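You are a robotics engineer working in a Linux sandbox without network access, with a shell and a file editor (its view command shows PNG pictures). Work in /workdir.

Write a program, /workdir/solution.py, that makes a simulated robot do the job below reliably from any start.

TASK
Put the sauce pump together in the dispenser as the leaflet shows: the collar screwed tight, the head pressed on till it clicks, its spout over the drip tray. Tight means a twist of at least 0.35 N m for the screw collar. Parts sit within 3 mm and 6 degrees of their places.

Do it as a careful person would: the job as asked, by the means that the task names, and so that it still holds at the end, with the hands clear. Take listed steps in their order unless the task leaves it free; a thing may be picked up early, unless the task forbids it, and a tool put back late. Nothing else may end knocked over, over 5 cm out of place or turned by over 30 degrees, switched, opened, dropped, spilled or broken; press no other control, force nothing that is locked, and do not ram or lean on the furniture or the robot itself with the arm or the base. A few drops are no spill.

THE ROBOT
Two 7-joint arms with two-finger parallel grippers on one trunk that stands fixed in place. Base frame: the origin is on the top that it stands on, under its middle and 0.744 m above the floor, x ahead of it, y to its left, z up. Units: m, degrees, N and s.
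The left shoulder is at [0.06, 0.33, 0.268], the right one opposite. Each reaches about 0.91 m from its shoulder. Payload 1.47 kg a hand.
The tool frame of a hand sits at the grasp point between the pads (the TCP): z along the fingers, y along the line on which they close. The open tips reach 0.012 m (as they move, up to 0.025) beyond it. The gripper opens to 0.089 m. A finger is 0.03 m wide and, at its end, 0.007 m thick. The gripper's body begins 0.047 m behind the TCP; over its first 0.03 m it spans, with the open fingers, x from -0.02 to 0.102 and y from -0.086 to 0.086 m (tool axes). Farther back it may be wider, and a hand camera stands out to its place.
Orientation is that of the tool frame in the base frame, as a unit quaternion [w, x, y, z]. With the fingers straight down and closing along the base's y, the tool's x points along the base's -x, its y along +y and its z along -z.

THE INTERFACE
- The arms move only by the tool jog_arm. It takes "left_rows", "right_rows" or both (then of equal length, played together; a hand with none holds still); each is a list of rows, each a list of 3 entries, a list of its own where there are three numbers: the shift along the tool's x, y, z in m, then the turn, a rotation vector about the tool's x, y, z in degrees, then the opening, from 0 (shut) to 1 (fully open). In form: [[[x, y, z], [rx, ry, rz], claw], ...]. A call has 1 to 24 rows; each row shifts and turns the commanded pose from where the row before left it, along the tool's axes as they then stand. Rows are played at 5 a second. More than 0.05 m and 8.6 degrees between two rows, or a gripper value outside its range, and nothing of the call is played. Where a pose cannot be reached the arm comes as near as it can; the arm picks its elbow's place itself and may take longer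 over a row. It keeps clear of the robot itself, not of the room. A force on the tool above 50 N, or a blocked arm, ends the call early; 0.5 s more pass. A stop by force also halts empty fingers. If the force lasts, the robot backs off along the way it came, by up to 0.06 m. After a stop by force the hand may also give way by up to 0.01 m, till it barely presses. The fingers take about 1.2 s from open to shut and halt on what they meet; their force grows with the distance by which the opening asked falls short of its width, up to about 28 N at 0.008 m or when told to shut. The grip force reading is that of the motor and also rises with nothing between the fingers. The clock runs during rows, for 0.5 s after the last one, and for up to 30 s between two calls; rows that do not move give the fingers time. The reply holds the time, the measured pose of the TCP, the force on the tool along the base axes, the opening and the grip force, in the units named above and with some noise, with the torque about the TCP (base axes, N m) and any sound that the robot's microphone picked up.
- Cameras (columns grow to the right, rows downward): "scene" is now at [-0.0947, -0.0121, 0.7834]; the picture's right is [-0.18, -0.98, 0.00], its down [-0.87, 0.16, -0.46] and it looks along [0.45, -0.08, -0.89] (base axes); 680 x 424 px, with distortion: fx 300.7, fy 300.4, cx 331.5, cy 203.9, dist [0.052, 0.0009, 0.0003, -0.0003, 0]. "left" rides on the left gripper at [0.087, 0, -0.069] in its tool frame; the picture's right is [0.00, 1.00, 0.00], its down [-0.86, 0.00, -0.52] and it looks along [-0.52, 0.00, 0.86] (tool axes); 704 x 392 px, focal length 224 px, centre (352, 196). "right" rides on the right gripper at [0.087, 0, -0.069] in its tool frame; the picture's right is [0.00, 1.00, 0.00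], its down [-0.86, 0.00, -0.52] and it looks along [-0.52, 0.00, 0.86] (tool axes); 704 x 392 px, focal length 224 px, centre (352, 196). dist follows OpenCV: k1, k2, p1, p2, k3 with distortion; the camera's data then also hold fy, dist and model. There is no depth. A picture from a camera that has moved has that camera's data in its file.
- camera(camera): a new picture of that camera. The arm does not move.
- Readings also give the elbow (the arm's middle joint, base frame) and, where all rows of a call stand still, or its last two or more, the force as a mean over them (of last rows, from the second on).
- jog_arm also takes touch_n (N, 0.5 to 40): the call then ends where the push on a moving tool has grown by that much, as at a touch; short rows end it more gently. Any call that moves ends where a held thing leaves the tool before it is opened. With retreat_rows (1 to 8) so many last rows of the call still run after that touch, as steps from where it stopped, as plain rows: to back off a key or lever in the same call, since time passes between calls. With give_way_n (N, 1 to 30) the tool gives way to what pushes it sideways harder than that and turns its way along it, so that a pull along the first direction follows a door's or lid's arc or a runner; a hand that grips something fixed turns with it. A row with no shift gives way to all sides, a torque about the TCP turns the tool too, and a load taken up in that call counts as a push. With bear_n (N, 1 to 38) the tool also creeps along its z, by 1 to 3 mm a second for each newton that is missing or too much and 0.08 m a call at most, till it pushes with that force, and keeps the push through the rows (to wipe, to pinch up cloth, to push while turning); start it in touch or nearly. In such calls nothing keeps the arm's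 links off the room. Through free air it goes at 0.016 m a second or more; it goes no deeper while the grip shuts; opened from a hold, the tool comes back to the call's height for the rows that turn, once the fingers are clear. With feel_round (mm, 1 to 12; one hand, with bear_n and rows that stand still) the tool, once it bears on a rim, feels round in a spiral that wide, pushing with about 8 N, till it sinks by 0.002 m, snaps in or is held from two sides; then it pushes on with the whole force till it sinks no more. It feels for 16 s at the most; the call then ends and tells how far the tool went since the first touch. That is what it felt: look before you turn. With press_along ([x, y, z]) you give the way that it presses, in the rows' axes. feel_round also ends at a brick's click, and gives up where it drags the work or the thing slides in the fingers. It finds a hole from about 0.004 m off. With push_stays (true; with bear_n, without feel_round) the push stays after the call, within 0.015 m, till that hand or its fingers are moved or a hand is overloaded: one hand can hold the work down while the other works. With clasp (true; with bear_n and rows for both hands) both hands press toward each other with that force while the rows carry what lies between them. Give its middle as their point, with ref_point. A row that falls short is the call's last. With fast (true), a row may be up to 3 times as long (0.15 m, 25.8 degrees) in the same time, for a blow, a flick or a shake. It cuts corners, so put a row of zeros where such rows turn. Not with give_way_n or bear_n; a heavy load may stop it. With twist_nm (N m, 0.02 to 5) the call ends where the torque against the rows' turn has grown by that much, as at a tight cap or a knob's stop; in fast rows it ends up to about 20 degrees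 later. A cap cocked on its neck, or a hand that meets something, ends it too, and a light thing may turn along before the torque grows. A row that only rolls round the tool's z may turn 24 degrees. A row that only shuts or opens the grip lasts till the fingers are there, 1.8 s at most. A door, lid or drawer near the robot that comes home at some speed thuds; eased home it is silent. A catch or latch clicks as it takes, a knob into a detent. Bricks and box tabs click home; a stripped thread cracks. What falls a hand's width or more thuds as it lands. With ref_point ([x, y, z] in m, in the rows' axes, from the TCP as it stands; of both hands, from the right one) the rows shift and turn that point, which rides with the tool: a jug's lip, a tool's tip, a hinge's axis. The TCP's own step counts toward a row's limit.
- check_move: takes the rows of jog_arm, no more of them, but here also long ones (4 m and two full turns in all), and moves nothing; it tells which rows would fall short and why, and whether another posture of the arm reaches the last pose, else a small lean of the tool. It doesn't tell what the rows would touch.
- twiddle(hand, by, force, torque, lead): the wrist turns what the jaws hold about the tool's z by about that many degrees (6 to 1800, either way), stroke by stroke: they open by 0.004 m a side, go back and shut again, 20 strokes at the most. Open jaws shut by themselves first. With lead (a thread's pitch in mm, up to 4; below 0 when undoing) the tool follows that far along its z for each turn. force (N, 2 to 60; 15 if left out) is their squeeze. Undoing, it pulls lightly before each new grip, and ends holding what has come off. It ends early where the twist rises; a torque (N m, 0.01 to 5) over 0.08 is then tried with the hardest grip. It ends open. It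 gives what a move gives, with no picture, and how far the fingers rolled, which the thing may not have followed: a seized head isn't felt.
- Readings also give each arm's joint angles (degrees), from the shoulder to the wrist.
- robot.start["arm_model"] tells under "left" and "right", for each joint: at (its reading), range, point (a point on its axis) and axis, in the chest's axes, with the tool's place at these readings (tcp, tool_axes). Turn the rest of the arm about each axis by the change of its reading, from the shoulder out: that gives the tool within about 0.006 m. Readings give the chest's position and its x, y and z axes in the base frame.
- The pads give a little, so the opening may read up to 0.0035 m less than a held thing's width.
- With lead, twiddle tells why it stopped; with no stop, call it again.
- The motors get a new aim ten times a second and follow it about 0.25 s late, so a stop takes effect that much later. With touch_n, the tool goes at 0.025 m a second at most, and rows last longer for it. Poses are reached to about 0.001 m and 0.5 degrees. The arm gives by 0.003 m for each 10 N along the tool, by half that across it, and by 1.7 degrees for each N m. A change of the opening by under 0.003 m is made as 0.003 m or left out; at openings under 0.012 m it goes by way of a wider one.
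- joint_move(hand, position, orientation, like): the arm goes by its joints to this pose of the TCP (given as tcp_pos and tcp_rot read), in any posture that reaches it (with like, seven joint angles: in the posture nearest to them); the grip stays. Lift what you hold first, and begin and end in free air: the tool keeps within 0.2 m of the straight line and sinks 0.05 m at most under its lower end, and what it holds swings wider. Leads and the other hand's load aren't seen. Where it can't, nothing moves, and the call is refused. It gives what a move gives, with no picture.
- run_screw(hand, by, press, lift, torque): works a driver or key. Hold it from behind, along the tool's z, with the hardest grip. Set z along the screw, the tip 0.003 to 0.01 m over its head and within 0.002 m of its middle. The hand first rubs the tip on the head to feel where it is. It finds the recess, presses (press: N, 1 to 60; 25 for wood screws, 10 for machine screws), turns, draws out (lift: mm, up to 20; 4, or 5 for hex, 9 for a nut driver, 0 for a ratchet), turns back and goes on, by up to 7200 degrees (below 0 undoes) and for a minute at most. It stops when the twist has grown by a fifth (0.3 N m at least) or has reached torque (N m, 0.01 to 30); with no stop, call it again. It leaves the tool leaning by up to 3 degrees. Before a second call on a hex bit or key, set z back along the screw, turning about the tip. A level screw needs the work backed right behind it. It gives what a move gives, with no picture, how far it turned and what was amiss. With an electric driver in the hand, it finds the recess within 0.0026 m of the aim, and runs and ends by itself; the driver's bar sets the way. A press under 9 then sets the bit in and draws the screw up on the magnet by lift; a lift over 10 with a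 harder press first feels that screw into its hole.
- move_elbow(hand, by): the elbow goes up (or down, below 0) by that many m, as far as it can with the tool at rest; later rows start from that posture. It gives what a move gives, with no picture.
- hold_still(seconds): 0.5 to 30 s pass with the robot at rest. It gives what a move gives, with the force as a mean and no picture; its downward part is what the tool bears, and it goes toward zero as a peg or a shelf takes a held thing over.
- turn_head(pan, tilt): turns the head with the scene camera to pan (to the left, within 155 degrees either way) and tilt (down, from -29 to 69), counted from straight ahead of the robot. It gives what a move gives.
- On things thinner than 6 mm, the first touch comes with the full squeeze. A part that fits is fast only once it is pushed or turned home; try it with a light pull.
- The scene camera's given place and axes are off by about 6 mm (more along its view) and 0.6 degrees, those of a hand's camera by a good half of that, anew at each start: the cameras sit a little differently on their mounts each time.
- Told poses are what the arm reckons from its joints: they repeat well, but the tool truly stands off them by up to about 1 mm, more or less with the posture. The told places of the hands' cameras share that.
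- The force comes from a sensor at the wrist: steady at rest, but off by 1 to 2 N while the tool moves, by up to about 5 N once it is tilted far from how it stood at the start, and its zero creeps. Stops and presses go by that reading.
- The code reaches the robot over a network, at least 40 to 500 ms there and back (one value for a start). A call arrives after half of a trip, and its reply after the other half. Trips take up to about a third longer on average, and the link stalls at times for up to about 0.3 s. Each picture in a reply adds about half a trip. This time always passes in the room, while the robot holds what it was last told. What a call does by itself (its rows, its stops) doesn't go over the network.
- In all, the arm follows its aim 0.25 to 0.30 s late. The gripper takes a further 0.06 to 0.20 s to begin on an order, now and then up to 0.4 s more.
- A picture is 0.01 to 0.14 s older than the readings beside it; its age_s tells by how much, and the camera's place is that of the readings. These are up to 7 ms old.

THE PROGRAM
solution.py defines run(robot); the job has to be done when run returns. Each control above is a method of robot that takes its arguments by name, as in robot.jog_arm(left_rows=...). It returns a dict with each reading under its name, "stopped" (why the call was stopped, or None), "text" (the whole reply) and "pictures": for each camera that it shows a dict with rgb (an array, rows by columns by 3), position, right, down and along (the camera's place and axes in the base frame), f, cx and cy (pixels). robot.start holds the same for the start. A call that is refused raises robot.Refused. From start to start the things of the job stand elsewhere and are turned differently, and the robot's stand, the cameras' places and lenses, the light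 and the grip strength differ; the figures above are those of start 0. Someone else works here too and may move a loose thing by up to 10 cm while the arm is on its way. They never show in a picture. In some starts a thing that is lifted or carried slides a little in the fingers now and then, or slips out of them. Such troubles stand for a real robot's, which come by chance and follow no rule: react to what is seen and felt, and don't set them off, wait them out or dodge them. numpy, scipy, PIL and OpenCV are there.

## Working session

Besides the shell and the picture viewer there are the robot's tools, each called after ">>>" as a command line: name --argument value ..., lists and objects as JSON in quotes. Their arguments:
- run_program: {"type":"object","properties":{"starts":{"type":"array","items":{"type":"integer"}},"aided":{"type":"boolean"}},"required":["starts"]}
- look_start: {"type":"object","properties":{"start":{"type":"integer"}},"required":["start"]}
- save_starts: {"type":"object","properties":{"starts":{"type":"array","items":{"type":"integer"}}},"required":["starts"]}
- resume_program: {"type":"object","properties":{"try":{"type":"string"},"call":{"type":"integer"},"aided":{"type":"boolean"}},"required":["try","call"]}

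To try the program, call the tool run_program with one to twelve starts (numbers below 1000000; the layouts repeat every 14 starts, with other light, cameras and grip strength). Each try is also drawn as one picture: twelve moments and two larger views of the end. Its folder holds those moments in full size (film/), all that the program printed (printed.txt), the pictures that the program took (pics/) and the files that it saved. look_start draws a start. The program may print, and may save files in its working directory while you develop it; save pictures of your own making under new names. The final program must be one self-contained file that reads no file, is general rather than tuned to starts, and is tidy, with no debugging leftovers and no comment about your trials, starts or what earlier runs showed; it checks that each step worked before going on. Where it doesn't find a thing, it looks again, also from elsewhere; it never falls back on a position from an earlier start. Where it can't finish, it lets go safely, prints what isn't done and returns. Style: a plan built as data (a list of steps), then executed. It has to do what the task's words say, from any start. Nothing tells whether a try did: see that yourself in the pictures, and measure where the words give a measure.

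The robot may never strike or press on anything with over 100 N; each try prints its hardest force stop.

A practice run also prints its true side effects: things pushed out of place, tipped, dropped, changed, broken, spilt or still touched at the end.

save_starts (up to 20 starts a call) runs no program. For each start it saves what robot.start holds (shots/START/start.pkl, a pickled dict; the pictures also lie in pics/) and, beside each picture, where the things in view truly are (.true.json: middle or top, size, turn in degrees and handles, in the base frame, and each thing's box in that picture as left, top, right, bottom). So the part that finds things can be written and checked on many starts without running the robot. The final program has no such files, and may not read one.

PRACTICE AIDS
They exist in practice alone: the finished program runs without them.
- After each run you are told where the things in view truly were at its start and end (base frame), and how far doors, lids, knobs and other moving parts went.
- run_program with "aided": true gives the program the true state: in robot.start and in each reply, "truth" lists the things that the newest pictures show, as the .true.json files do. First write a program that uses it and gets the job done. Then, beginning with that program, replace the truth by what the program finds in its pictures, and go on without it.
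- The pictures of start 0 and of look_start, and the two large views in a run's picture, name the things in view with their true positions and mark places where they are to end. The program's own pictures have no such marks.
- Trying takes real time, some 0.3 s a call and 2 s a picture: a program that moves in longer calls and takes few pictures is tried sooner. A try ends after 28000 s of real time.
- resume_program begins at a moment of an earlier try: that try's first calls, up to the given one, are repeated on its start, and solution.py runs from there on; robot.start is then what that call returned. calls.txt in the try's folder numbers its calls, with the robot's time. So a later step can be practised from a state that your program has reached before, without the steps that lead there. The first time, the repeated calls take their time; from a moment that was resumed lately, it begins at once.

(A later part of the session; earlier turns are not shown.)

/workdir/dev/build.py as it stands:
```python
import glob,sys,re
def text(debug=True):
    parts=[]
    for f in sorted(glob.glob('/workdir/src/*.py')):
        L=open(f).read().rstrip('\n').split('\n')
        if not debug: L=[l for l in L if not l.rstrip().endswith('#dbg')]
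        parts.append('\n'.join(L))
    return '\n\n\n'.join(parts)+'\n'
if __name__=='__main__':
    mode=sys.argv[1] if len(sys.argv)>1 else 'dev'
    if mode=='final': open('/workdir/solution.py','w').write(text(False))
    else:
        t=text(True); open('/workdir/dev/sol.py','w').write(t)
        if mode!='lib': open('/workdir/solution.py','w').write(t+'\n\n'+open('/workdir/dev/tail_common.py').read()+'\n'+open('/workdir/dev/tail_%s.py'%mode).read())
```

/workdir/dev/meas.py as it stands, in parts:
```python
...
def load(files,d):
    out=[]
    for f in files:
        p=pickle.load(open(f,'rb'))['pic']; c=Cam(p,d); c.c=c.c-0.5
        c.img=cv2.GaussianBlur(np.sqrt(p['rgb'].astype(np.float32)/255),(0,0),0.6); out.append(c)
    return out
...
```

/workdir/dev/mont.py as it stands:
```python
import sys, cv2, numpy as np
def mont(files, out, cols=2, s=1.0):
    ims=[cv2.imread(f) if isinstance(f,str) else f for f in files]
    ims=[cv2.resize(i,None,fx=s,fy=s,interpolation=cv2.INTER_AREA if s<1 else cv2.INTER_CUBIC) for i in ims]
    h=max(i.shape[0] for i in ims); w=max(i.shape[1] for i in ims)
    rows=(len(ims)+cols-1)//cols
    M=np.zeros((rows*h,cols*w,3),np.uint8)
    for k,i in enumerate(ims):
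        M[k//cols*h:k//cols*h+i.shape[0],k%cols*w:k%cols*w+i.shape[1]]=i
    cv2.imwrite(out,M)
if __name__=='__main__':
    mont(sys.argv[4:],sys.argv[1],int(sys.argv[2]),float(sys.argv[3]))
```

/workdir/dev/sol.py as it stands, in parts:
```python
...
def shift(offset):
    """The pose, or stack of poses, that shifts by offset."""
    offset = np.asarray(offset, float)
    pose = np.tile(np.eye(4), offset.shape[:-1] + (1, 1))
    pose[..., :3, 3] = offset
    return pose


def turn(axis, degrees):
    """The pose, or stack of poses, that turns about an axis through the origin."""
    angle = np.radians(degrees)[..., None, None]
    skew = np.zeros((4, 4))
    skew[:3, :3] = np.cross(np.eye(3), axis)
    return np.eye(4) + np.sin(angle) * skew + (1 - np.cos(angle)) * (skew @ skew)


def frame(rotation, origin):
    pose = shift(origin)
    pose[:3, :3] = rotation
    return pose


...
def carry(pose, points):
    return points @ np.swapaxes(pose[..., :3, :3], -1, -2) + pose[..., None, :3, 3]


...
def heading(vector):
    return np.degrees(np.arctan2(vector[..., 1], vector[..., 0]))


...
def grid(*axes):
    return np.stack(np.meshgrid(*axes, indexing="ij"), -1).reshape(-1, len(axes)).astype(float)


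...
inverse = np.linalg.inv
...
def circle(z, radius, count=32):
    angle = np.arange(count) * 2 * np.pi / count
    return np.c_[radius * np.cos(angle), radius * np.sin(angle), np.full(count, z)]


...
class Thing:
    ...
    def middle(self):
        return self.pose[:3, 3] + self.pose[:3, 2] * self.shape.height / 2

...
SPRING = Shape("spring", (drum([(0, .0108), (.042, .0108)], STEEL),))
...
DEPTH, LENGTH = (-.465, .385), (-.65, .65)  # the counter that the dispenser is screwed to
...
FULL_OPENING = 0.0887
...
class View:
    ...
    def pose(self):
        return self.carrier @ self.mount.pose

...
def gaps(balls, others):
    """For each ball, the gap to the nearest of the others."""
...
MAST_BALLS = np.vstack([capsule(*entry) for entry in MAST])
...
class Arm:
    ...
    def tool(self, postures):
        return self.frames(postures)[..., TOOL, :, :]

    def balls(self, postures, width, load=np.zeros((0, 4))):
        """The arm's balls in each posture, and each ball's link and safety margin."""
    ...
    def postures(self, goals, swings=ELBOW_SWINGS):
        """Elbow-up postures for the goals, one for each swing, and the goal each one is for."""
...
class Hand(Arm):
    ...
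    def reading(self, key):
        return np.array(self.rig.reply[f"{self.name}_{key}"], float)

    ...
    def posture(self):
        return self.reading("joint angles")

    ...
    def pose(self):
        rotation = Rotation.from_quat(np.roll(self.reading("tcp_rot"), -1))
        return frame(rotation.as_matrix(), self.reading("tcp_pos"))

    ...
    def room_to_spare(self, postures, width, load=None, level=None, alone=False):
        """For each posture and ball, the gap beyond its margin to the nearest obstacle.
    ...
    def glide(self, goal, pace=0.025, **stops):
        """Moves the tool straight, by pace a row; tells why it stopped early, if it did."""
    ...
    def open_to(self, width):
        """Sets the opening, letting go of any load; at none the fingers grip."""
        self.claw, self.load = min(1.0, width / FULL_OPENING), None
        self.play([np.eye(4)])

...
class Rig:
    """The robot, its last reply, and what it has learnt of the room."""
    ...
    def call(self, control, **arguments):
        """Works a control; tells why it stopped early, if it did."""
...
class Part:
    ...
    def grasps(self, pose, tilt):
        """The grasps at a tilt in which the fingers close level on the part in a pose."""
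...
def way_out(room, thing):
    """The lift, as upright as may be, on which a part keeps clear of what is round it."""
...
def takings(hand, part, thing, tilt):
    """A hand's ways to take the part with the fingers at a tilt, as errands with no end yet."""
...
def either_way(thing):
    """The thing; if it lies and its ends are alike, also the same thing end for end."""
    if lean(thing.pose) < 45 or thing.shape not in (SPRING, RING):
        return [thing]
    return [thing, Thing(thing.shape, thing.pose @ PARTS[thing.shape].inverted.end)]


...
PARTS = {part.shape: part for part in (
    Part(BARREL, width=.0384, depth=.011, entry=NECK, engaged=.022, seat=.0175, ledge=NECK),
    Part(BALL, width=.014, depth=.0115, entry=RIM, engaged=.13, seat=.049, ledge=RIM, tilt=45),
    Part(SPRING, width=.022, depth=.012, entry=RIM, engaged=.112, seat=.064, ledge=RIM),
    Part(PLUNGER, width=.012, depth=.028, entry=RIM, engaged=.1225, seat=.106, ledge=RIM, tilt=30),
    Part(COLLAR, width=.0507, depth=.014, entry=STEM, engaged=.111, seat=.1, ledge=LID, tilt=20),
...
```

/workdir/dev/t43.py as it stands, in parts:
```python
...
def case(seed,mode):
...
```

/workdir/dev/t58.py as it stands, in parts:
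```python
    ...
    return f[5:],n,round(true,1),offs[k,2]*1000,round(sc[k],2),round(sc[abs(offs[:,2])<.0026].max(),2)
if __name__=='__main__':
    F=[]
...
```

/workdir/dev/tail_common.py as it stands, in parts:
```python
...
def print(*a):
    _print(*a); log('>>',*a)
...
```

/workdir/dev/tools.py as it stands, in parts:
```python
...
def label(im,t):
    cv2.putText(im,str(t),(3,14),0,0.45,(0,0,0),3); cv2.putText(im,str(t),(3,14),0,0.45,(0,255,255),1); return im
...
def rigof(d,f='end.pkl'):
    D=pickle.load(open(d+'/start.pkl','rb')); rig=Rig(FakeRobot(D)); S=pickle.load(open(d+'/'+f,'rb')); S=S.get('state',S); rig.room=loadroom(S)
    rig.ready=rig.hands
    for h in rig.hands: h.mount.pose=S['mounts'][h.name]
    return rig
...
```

View /workdir/v/a.png

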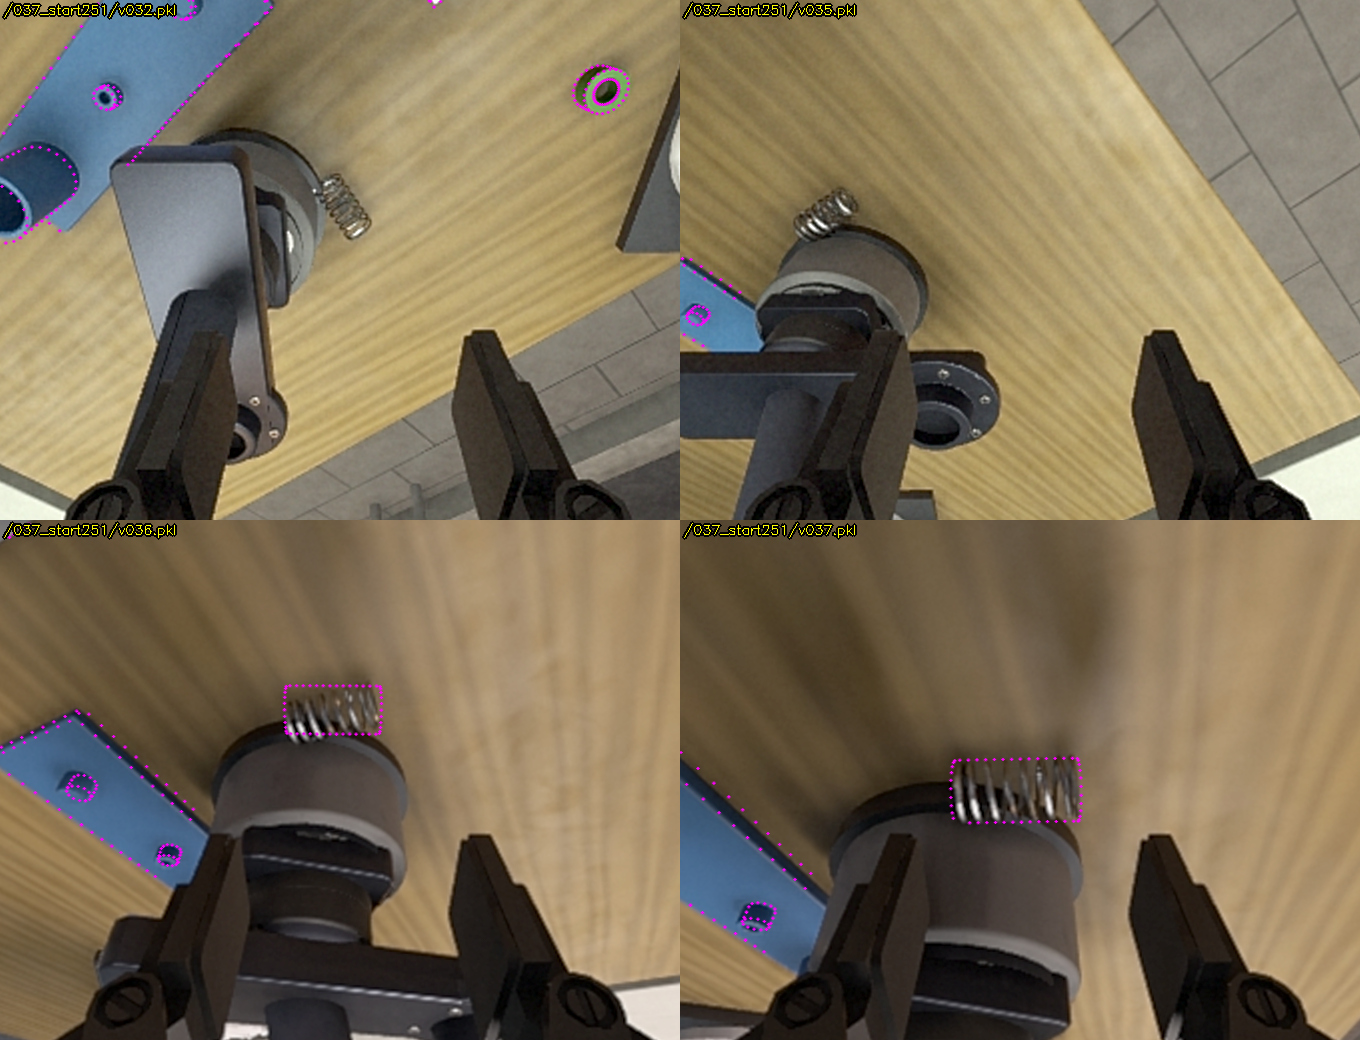

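View /workdir/runs/037_start251/film.png

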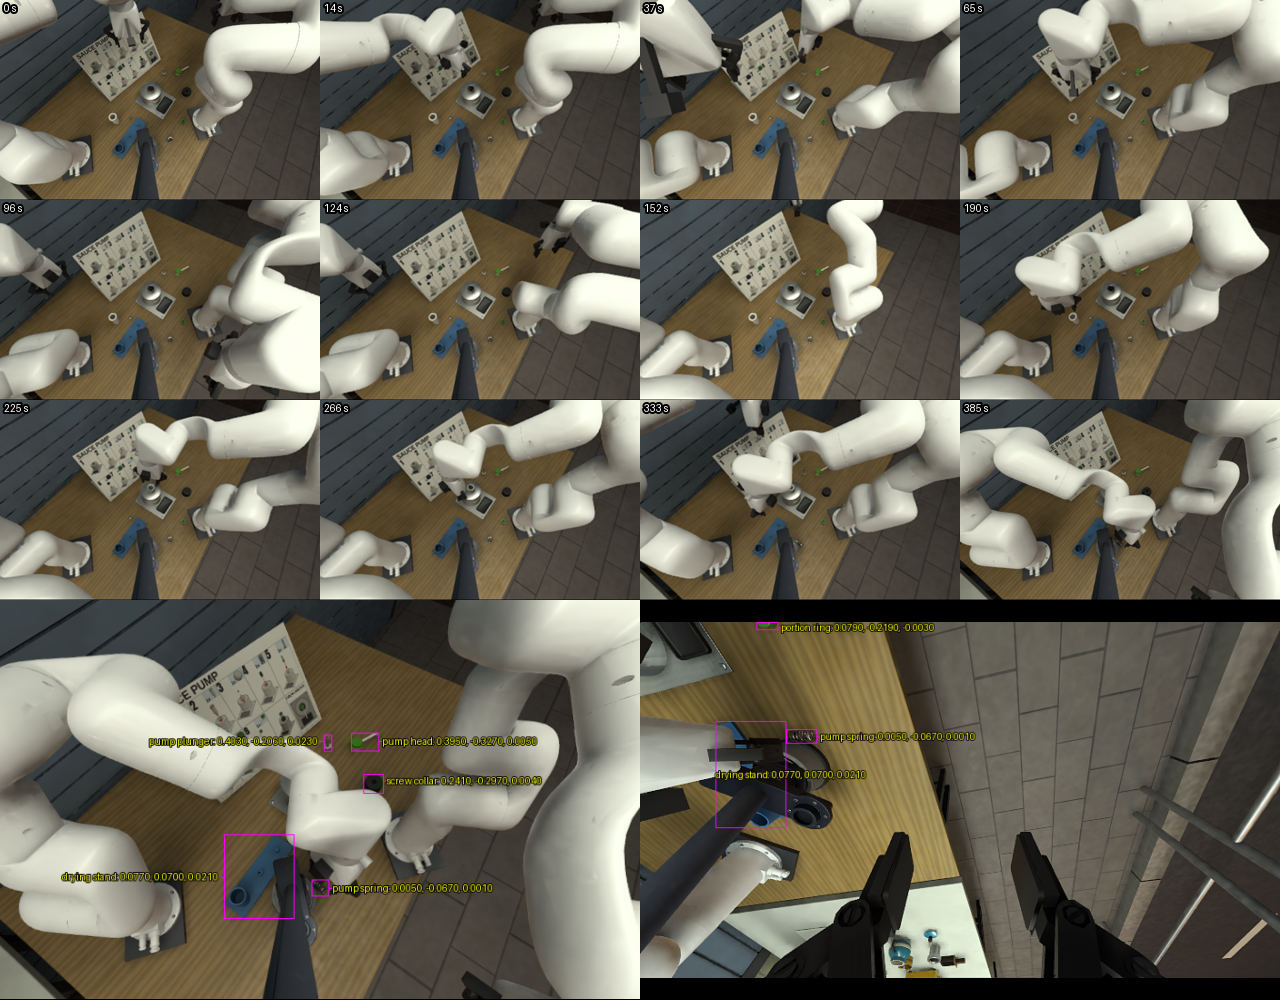

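```bash
cd /workdir && cat > dev/t59.py <<'E'
from tools import *
def why(rig,part,t,tilts):
  for vi,v in enumerate(either_way(t)):
   for tilt in tilts:
    for h in rig.hands:
      G=part.grasps(v.pose,tilt)
      if len(G)==0: continue
      q,w=h.postures(v.pose@G)
      if len(q)==0: print(vi,tilt,h.name,'no ik'); continue
      sp=h.room_to_spare(q,part.opening,alone=True); k=sp.min(1).argmax(); b,l,m=h.balls(q[k],part.opening); b=b[l>1][sp[k].argmin()]
      print(vi,tilt,h.name,len(q),'spare',(sp[k].min()*1000).round(1),'link',l[l>1][sp[k].argmin()],(carry(inverse(h.tool(q[k])),b[None,:3])[0]*1000).round(),b.round(3),q[k].round(),[round(e.cost,1) for e in takings(h,part,v,tilt)])
if __name__=='__main__':
  rig=rigof('runs/037_start251','v037.pkl'); room=rig.room; t=room.loose[SPRING]; part=PARTS[SPRING]
  print(t.middle,heading(t.pose[:3,2]),way_out(room,t))
  h=rig.hands[0]; q=np.array([31,32,65,127,-25,54,50.]); b,l,m=h.balls(q,.056); g=gaps(b,MAST_BALLS)
  for k in np.argsort(g)[:6]: print(l[k],b[k],g[k])
  for k in np.argsort(np.where(b[:,3]>.008,g,1))[:4]: print(l[k],b[k],g[k])
  why(rig,part,t,(30,-30,45,-45,60,-60,75,-75,90,-90))
  why(rig,replace(part,by_ends=True,width=.042),t,(0,30,-30,45,-45))
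E
python dev/t59.py | grep -v "no ik" | cut -c1-190
```

```text
[ 0.006  -0.0666 -0.0001] 28.999999999999996 [ 0.   -0.04  0.1 ]
7 [ 0.0264 -0.0559  0.0462  0.004 ] 0.00845718915015459
7 [ 0.0274 -0.0577  0.0539  0.004 ] 0.01082874620705843
7 [ 0.0285 -0.0594  0.0617  0.004 ] 0.011984129160642624
7 [ 0.0295 -0.0612  0.0694  0.004 ] 0.014066469579935074
7 [ 0.0347 -0.0628  0.0642  0.007 ] 0.014763268858194352
7 [ 0.0296 -0.0623  0.0443  0.004 ] 0.015277315586805344
7 [ 0.0441 -0.0714  0.0858  0.014 ] 0.022417651921510698
7 [ 0.0574 -0.0702  0.1049  0.014 ] 0.02624316743016243
7 [ 0.064  -0.0697  0.1145  0.014 ] 0.026681671351194383
7 [ 0.0405 -0.0847  0.1252  0.023 ] 0.02708462443947792
0 30 left 5 spare -34.4 link 7 [ 88.   4. -80.] [ 0.134 -0.    -0.02   0.019] [128.  42. -60. 147. 104.  93.  17.] []
0 30 right 5 spare -34.4 link 7 [ 88.  -4. -80.] [ 0.13   0.007 -0.02   0.019] [ 99.  33. -30. 130.  46.  85.   3.] []
0 -30 left 1 spare -23.9 link 7 [ -0.  30. -24.] [ 0.036 -0.016  0.028  0.014] [   5.   42.   60.  148.   67.   27. -158.] []
0 -30 right 2 spare -23.9 link 7 [ -0.  30. -24.] [ 0.036 -0.016  0.028  0.014] [  38.   33.   30.  133.   21.   68. -156.] []
0 45 left 5 spare -29.1 link 7 [ -0. -36. -34.] [ 0.034 -0.01   0.043  0.014] [ 78.  13.  -0. 149.  87.  43.  27.] []
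0 45 right 5 spare -29.1 link 7 [  0. -36. -34.] [ 0.034 -0.01   0.043  0.014] [ 74.  16.   0. 142.  35.  62.  17.] []
0 -45 left 5 spare -29.1 link 7 [  0.  36. -34.] [ 0.034 -0.01   0.043  0.014] [  78.   13.   -0.  148.   87.   43. -153.] []
0 -45 right 2 spare -29.1 link 7 [  0.  36. -34.] [ 0.034 -0.01   0.043  0.014] [  43.   18.   30.  143.   26.   57. -156.] []
0 60 left 5 spare -37.9 link 7 [  0. -22. -92.] [ 0.059 -0.012  0.099  0.031] [ 88.   9.   0. 149.  76.  27.  46.] []
0 60 right 5 spare -37.9 link 7 [ -0. -22. -92.] [ 0.059 -0.012  0.099  0.031] [ 82.   5.  -0. 152.  33.  47.  25.] []
0 -60 left 5 spare -37.9 link 7 [ -0.  22. -92.] [ 0.059 -0.012  0.099  0.031] [  88.    9.    0.  149.   76.   27. -134.] []
0 -60 right 4 spare -37.9 link 7 [ -0.  22. -92.] [ 0.059 -0.012  0.099  0.031] [  82.    5.   -0.  152.   33.   47. -155.] []
0 75 left 5 spare -46.1 link 7 [ -0. -22. -92.] [ 0.042 -0.021  0.107  0.031] [ 94.   8.   0. 150.  44.  18.  81.] []
0 75 right 5 spare -46.1 link 7 [ -0. -22. -92.] [ 0.042 -0.021  0.107  0.031] [ 90.  -2.  -0. 160.  26.  31.  38.] []
0 -75 left 5 spare -46.1 link 7 [ -0.  22. -92.] [ 0.042 -0.021  0.107  0.031] [ 94.   8.   0. 150.  44.  18. -99.] []
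0 -75 right 5 spare -46.1 link 7 [  0.  22. -92.] [ 0.042 -0.021  0.107  0.031] [  90.   -2.   -0.  160.   26.   31. -142.] []
0 90 left 5 spare -48.4 link 7 [  0. -48. -54.] [ 0.004 -0.013  0.074  0.014] [ 95.  10.  -0. 146.  -0.  24. 124.] []
0 90 right 2 spare -48.4 link 7 [ -0. -48. -54.] [ 0.004 -0.013  0.074  0.014] [ 45. -12.  60. 167.  29.  21.  48.] []
0 -90 left 5 spare -48.4 link 7 [  0.  48. -54.] [ 0.004 -0.013  0.074  0.014] [ 95.  10.  -0. 146.  -0.  24. -56.] []
0 -90 right 2 spare -48.4 link 7 [ -0.  48. -54.] [ 0.004 -0.013  0.074  0.014] [  45.  -12.   60.  167.   29.   21. -132.] []
1 30 left 4 spare -34.4 link 7 [ 88.  -4. -80.] [-0.118 -0.14  -0.02   0.019] [ 77.  72.  60.  86. -65. 123.   2.] []
1 30 right 4 spare -34.4 link 7 [ 88.   4. -80.] [-0.122 -0.133 -0.02   0.019] [ 83.  39.  60. 150. -75.  94.   1.] []
1 -30 left 2 spare -19.8 link 4 [ 315. -161. -237.] [-0.141  0.036  0.407  0.046] [141.  55. -30.  92.  -9.  88. 145.] []
1 -30 right 1 spare -1.9 link 7 [ 11. -22.  20.] [-0.011 -0.051  0.015  0.004] [-144.   40.  -60.  156.  -21.   41.  143.] []
1 45 left 4 spare -3.8 link 4 [-230.   -3. -210.] [-0.004 -0.076  0.33   0.046] [ 68.  60.  60. 101. -60. 103.   1.] []
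1 45 right 3 spare -3.6 link 7 [-11.  22.  20.] [-0.009 -0.05   0.012  0.004] [136.   5.   0. 160. -61.  51. -19.] []
1 -45 left 2 spare -37.2 link 4 [ 307. -158. -313.] [-0.098  0.056  0.458  0.046] [141.  42. -30. 106.  -8.  72. 145.] []
1 60 left 4 spare -2.3 link 7 [-11.  22.  20.] [-0.011 -0.051  0.007  0.004] [ 58.  47.  60. 115. -56.  82.  -3.] []
1 60 right 4 spare -2.3 link 7 [-11.  22.  20.] [-0.011 -0.051  0.007  0.004] [123.  -4.   0. 165. -58.  36. -33.] []
1 -60 left 2 spare -62.6 link 5 [ 157.  -90. -315.] [-0.08  -0.011  0.371  0.032] [139.  31. -30. 119.  -6.  57. 142.] []
1 -60 right 4 spare -2.3 link 7 [ 11. -22.  20.] [-0.011 -0.051  0.007  0.004] [123.  -4.   0. 165. -58.  36. 147.] []
1 75 left 4 spare -39.0 link 6 [ -72.   31. -248.] [-0.03  -0.051  0.276  0.044] [ 48.  37.  60. 126. -52.  59.  -8.] []
1 -75 left 3 spare -50.8 link 6 [  63.  -47. -248.] [-0.046 -0.041  0.274  0.044] [ 75.  23.  30. 129. -31.  47. 158.] []
1 90 left 4 spare -29.4 link 6 [ -66.   42. -248.] [ 0.022 -0.009  0.267  0.044] [ 37.  29.  60. 137. -45.  36. -18.] []
1 -90 left 3 spare -55.7 link 6 [  48.  -63. -248.] [-0.004 -0.     0.267  0.044] [ 69.  16.  30. 140. -17.  27. 142.] []
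0 0 left 8 spare -24.6 link 7 [-36.   0. -92.] [-0.011 -0.035  0.112  0.02 ] [ 34.  25.  60. 141. -42.  33.  67.] []
0 30 left 7 spare 0.7 link 7 [-11. -32.  18.] [ 0.031 -0.046  0.011  0.004] [ 90.  28.   0. 116.  16.  64.  18.] []
0 -30 left 8 spare -70.4 link 7 [  -0.   14. -125.] [-0.018  0.005  0.129  0.04 ] [100.   9.   0. 150. -98.  18. -47.] []
0 -30 right 4 spare -75.5 link 6 [ -78.   -4. -247.] [-0.03  -0.009  0.274  0.044] [ 45.  25.  60. 140. -30.  63.  12.] []
0 45 left 7 spare -19.6 link 6 [  -0.   -0. -256.] [ 0.103 -0.241  0.2    0.044] [ 39.  64.  60.  98. -26.  86.  50.] []
0 -45 left 8 spare -72.5 link 7 [  0.  30. -67.] [-0.     0.006  0.067  0.023] [ 111.   10.    0.  153. -113.   36.  -22.] []
0 -45 right 5 spare -72.5 link 7 [  0.  30. -67.] [-0.     0.006  0.067  0.023] [108.  25.  -0. 126.  -8.  73.  -5.] []
1 0 left 8 spare -24.6 link 7 [-36.  -0. -92.] [-0.011 -0.035  0.112  0.02 ] [ 34.  25.  60. 141. -42.  33.  67.] []
1 30 left 8 spare -70.4 link 7 [   0.  -14. -125.] [-0.018  0.005  0.129  0.04 ] [100.   9.   0. 150. -98.  18. 133.] []
1 30 right 4 spare -75.5 link 6 [ -78.   -4. -247.] [-0.03  -0.009  0.274  0.044] [ 45.  25.  60. 140. -30.  63.  12.] []
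1 -30 left 7 spare 0.7 link 7 [-11. -32.  18.] [ 0.031 -0.046  0.011  0.004] [ 90.  28.   0. 116.  16.  64.  18.] []
1 45 left 8 spare -72.5 link 7 [  0. -30. -67.] [-0.     0.006  0.067  0.023] [ 111.   10.    0.  153. -113.   36.  158.] []
1 45 right 5 spare -72.5 link 7 [  0. -30. -67.] [-0.     0.006  0.067  0.023] [  51.   47.   60.  124.  -38.   87. -157.] []
1 -45 left 7 spare -19.6 link 6 [  -0.   -0. -256.] [ 0.103 -0.241  0.2    0.044] [ 39.  64.  60.  98. -26.  86.  50.] []
```

```bash
cd /workdir && cat > dev/tail_chk.py <<'E'
def run(robot):
    D=pickle.load(open('/workdir/runs/037_start251/start.pkl','rb'))
    class R: pass
    r=R(); r.start=D; rig=Rig(r); rig.robot=robot; rig.call('hold_still',seconds=0.5)
    h=rig.hands[0]
    def ask(v,n=8):
        d=(np.array(v)/n)@h.pose[:3,:3]
        rep=robot.check_move(left_rows=[[d.tolist(),[0,0,0],h.claw]]*n)
        print(v,h.claw,[k for k in rep if k not in('text','pictures')][:6],rep['text'][:420])
    h.claw=h.width/FULL_OPENING
    ask([0,0,-.04]); ask([0,.02,0]); ask([-.02,0,0]); ask([0,-.02,-.03])
    h.open_to(0); ask([0,0,-.03]); ask([0,.03,0])
E
python dev/build.py chk; (timeout 3000 python dev/t43.py fall "range(1000,1140)" > /tmp/fall0.txt 2>&1 &) ; sleep 1
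```

```text
(no output)
```

>>> resume_program --try "037_start251" --call 200 --aided true

```text
start 251: the program ran to its end; ended at 387 s after 8 calls; force stops 0; side effects: none; picture: runs/038_start251/film.png
truly, at the start (base frame, m): pump barrel middle [0.168, 0.122, 0.044], turned -39.0 degrees; valve ball middle [0.174, 0.05, -0.003], turned 60.0 degrees; pump spring middle [0.006, -0.121, 0.011], turned 86.0 degrees; pump plunger middle [0.403, -0.206, 0.023], turned 142.0 degrees; portion ring middle [0.079, -0.219, -0.003], turned -134.0 degrees; screw collar middle [0.241, -0.297, 0.004], turned 124.0 degrees; pump head middle [0.395, -0.327, 0.005], turned 16.0 degrees; sauce pump leaflet middle [0.491, 0.01, 0.123], turned -59.0 degrees
truly, at the end (base frame, m): pump spring middle [0.005, -0.067, 0.001], turned 123.0 degrees; pump plunger middle [0.403, -0.206, 0.023], turned 142.0 degrees; portion ring middle [0.079, -0.219, -0.003], turned -134.0 degrees; screw collar middle [0.241, -0.297, 0.004], turned 124.0 degrees; pump head middle [0.395, -0.327, 0.005], turned 16.0 degrees; drying stand middle [0.077, 0.07, 0.021], turned -49.0 degrees
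[0, 0, -0.04] 0.6358511837655016 ['stopped', 'every row is in reach', 'truth'] every row is in reach
[0, 0.02, 0] 0.6358511837655016 ['stopped', 'every row is in reach', 'truth'] every row is in reach
[-0.02, 0, 0] 0.6358511837655016 ['stopped', 'every row is in reach', 'truth'] every row is in reach
[0, -0.02, -0.03] 0.6358511837655016 ['stopped', 'every row is in reach', 'truth'] every row is in reach
[0, 0, -0.03] 0.0 ['stopped', 'every row is in reach', 'truth'] every row is in reach
[0, 0.03, 0] 0.0 ['stopped', 'left hand would fall short', 'truth'] left hand would fall short: row 2, 3, 4, 5, 6, 7, 8 (row 2: the arm would meet the robot's body; short by 0.003 m and 0.0 degrees; no clear posture reaches the last pose from here)
```

```bash
cd /workdir && cat > dev/tail_chk.py <<'E'
def run(robot):
    D=pickle.load(open('/workdir/runs/037_start251/start.pkl','rb'))
    class R: pass
    r=R(); r.start=D; rig=Rig(r); rig.robot=robot; rig.call('hold_still',seconds=0.5)
    h=rig.hands[0]; h.claw=.056/FULL_OPENING
    def say(tag):
        t=rig.reply['text']; print(tag,h.pose[:3,3],h.posture.round(1),h.reading('force'),rig.reply['stopped'],[k for k in rig.reply if not k.startswith(('left_','right_','chest','head','time','text','pictures','truth','stopped'))],[l[:330] for l in t.split('\n') if 'short' in l or 'body' in l or 'limit' in l])
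    say('start'); goal=shift([0,.0044,-.0201])@frame(turn(Z,2.6)[:3,:3]@h.pose[:3,:3],h.pose[:3,3])
    m=inverse(h.pose)@goal
    print(robot.check_move(left_rows=[[m[:3,3].tolist(),Rotation.from_matrix(m[:3,:3]).as_rotvec(degrees=True).tolist(),h.claw]])['text'][:300])
    h.glide(goal); say('same')
    h.glide(goal,0.003); say('small rows')
    h.glide(shift([0,.004,-.015])@goal,0.003,touch_n=4); say('on')
E
python dev/build.py chk
```

```text
(no output)
```

>>> resume_program --try "037_start251" --call 200 --aided true

```text
start 251: the program ran to its end; ended at 390 s after 5 calls; force stops 0; side effects: none; picture: runs/039_start251/film.png
truly, at the start (base frame, m): pump barrel middle [0.168, 0.122, 0.044], turned -39.0 degrees; valve ball middle [0.174, 0.05, -0.003], turned 60.0 degrees; pump spring middle [0.006, -0.121, 0.011], turned 86.0 degrees; pump plunger middle [0.403, -0.206, 0.023], turned 142.0 degrees; portion ring middle [0.079, -0.219, -0.003], turned -134.0 degrees; screw collar middle [0.241, -0.297, 0.004], turned 124.0 degrees; pump head middle [0.395, -0.327, 0.005], turned 16.0 degrees; sauce pump leaflet middle [0.491, 0.01, 0.123], turned -59.0 degrees
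truly, at the end (base frame, m): pump spring middle [0.005, -0.067, 0.001], turned 123.0 degrees; pump plunger middle [0.403, -0.206, 0.023], turned 142.0 degrees; portion ring middle [0.079, -0.219, -0.003], turned -134.0 degrees; screw collar middle [0.241, -0.297, 0.004], turned 124.0 degrees; pump head middle [0.395, -0.327, 0.005], turned 16.0 degrees; drying stand middle [0.077, 0.07, 0.021], turned -49.0 degrees
start [ 0.0088 -0.0796  0.0596] [ 31.   31.5  64.7 127.3 -24.9  54.5  50.1] [-0.6  0.1  0.5] None [] []
left hand would fall short: row 1 (row 1: the arm would meet the robot's body; short by 0.021 m and 3.0 degrees; no clear posture reaches the last pose from here; it does with the tool turned by [-4.0, -14.0, -3.0] degrees about the base axes)
same [ 0.0088 -0.0796  0.0596] [ 31.   31.5  64.7 127.3 -24.9  54.5  50.1] [-0.4  0.1  0.3] None ['left hand out of reach, approached as far as the arm can', "left joints allow a turn about the tool's z of"] ["left hand out of reach, approached as far as the arm can: row 1 (row 1: the arm would meet the robot's body; short by 0.021 m and 3.0 degrees)"]
small rows [ 0.0088 -0.0796  0.0596] [ 31.   31.5  64.7 127.3 -24.9  54.5  50.1] [-0.3  0.1  0.5] None ["left joints allow a turn about the tool's z of"] []
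on [ 0.0088 -0.0796  0.0596] [ 31.   31.5  64.7 127.3 -24.9  54.5  50.1] [-0.3  0.   0.4] None ["left joints allow a turn about the tool's z of"] []
```

```bash
cd /workdir && sleep 240; cat /tmp/fall0.txt; timeout 330 python dev/t43.py roll "range(1000,1070)"
```

```text
1008 145 barrel [ 0.87 -0.09] [-0.29 -0.29] ['NONE 3s']
1032 147 plunger [0.32 0.2 ] [0.13 0.06] ['NONE 6s']
1039 150 plunger [ 0.06 -0.04] [ 0.14 -0.18] ['NONE 3s']
1043 153 barrel [ 0.37 -0.07] [-0.09  0.06] ['NONE 11s']
1046 138 plunger [ 0.05 -0.52] [0.13 0.26] ['NONE 2s']
1072 154 ball [ 0.25 -0.11] [0.06 0.01] ['NONE 23s']
1076 149 portion ring [0.16 0.28] [ 0.15 -0.03] ['NONE 5s']
1113 156 barrel [ 0.09 -0.21] [ 0.19 -0.19] ['NONE 8s']
head 22222222223131332223
barrel 10122102121212120221
ball 11111111110111111111
spring 21121111111112112112
plunger 23330002212231322223
collar 22133233223222223323
portion ring 22222223220222223222
1001 160 barrel [0.5  0.08] [-0.13 -0.11] ['NONE 7s']
1008 145 barrel [ 0.86 -0.11] [-0.31 -0.27] ['NONE 6s']
1010 153 spring [-0.   -0.06] [ 0.18 -0.2 ] ['NONE 12s']
1032 147 plunger [0.33 0.19] [0.13 0.06] ['NONE 5s']
1056 153 head [ 0.18 -0.37] [0.25 0.15] ['NONE 13s']
1063 147 head [ 0.08 -0.25] [-0.25  0.39] ['NONE 14s']
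head 1232212100
barrel 0012211122
ball 2111111111
spring 2012211111
plunger 2313021321
collar 2213333323
portion ring 2222222322
```

```bash
cd /workdir && cat > dev/t60.py <<'E'
from t43 import *
def topview(rig,t,half=.17,n=300,extra=()):
    room=rig.room; im=np.full((n,n,3),235,np.uint8); c=t.middle
    px=lambda p:np.rint(np.c_[-(p[:,1]-c[1]),-(p[:,0]-c[0])]/half*n/2+n/2).astype(np.int32)
    cv2.polylines(im,[px(carry(room.dispenser.pose,grid(DEPTH,LENGTH,[0])[[0,1,3,2]]))],True,(0,0,0),2)
    for o,col in [(o,(150,150,150)) for o in room.things if o.shape is not t.shape]+[(t,(0,0,255))]+[(e,(0,160,0)) for e in extra]:
        for s in o.shape.solids: cv2.polylines(im,[cv2.convexHull(px(carry(o.pose,s.corners)))],True,col,2,cv2.LINE_AA)
    for b in MAST_BALLS[MAST_BALLS[:,2]<.2]: cv2.circle(im,tuple(px(b[None,:3])[0].tolist()),int(b[3]/half*n/2),(200,100,0),1)
    return im
CASES=[('fall',s) for s in(1008,1032,1039,1043,1046,1072,1076,1113)]+[('roll',s) for s in(1001,1010,1056,1063)]
if __name__=='__main__':
    ims=[]
    for m,s in CASES:
        d,rig,t=case(s,m); ims.append(label(topview(rig,t),f'{m} {s} {t.middle[:2].round(2)}'))
    mont(ims,'v/a.png',4)
E
python dev/t60.py && echo ok
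```

```text
ok
```

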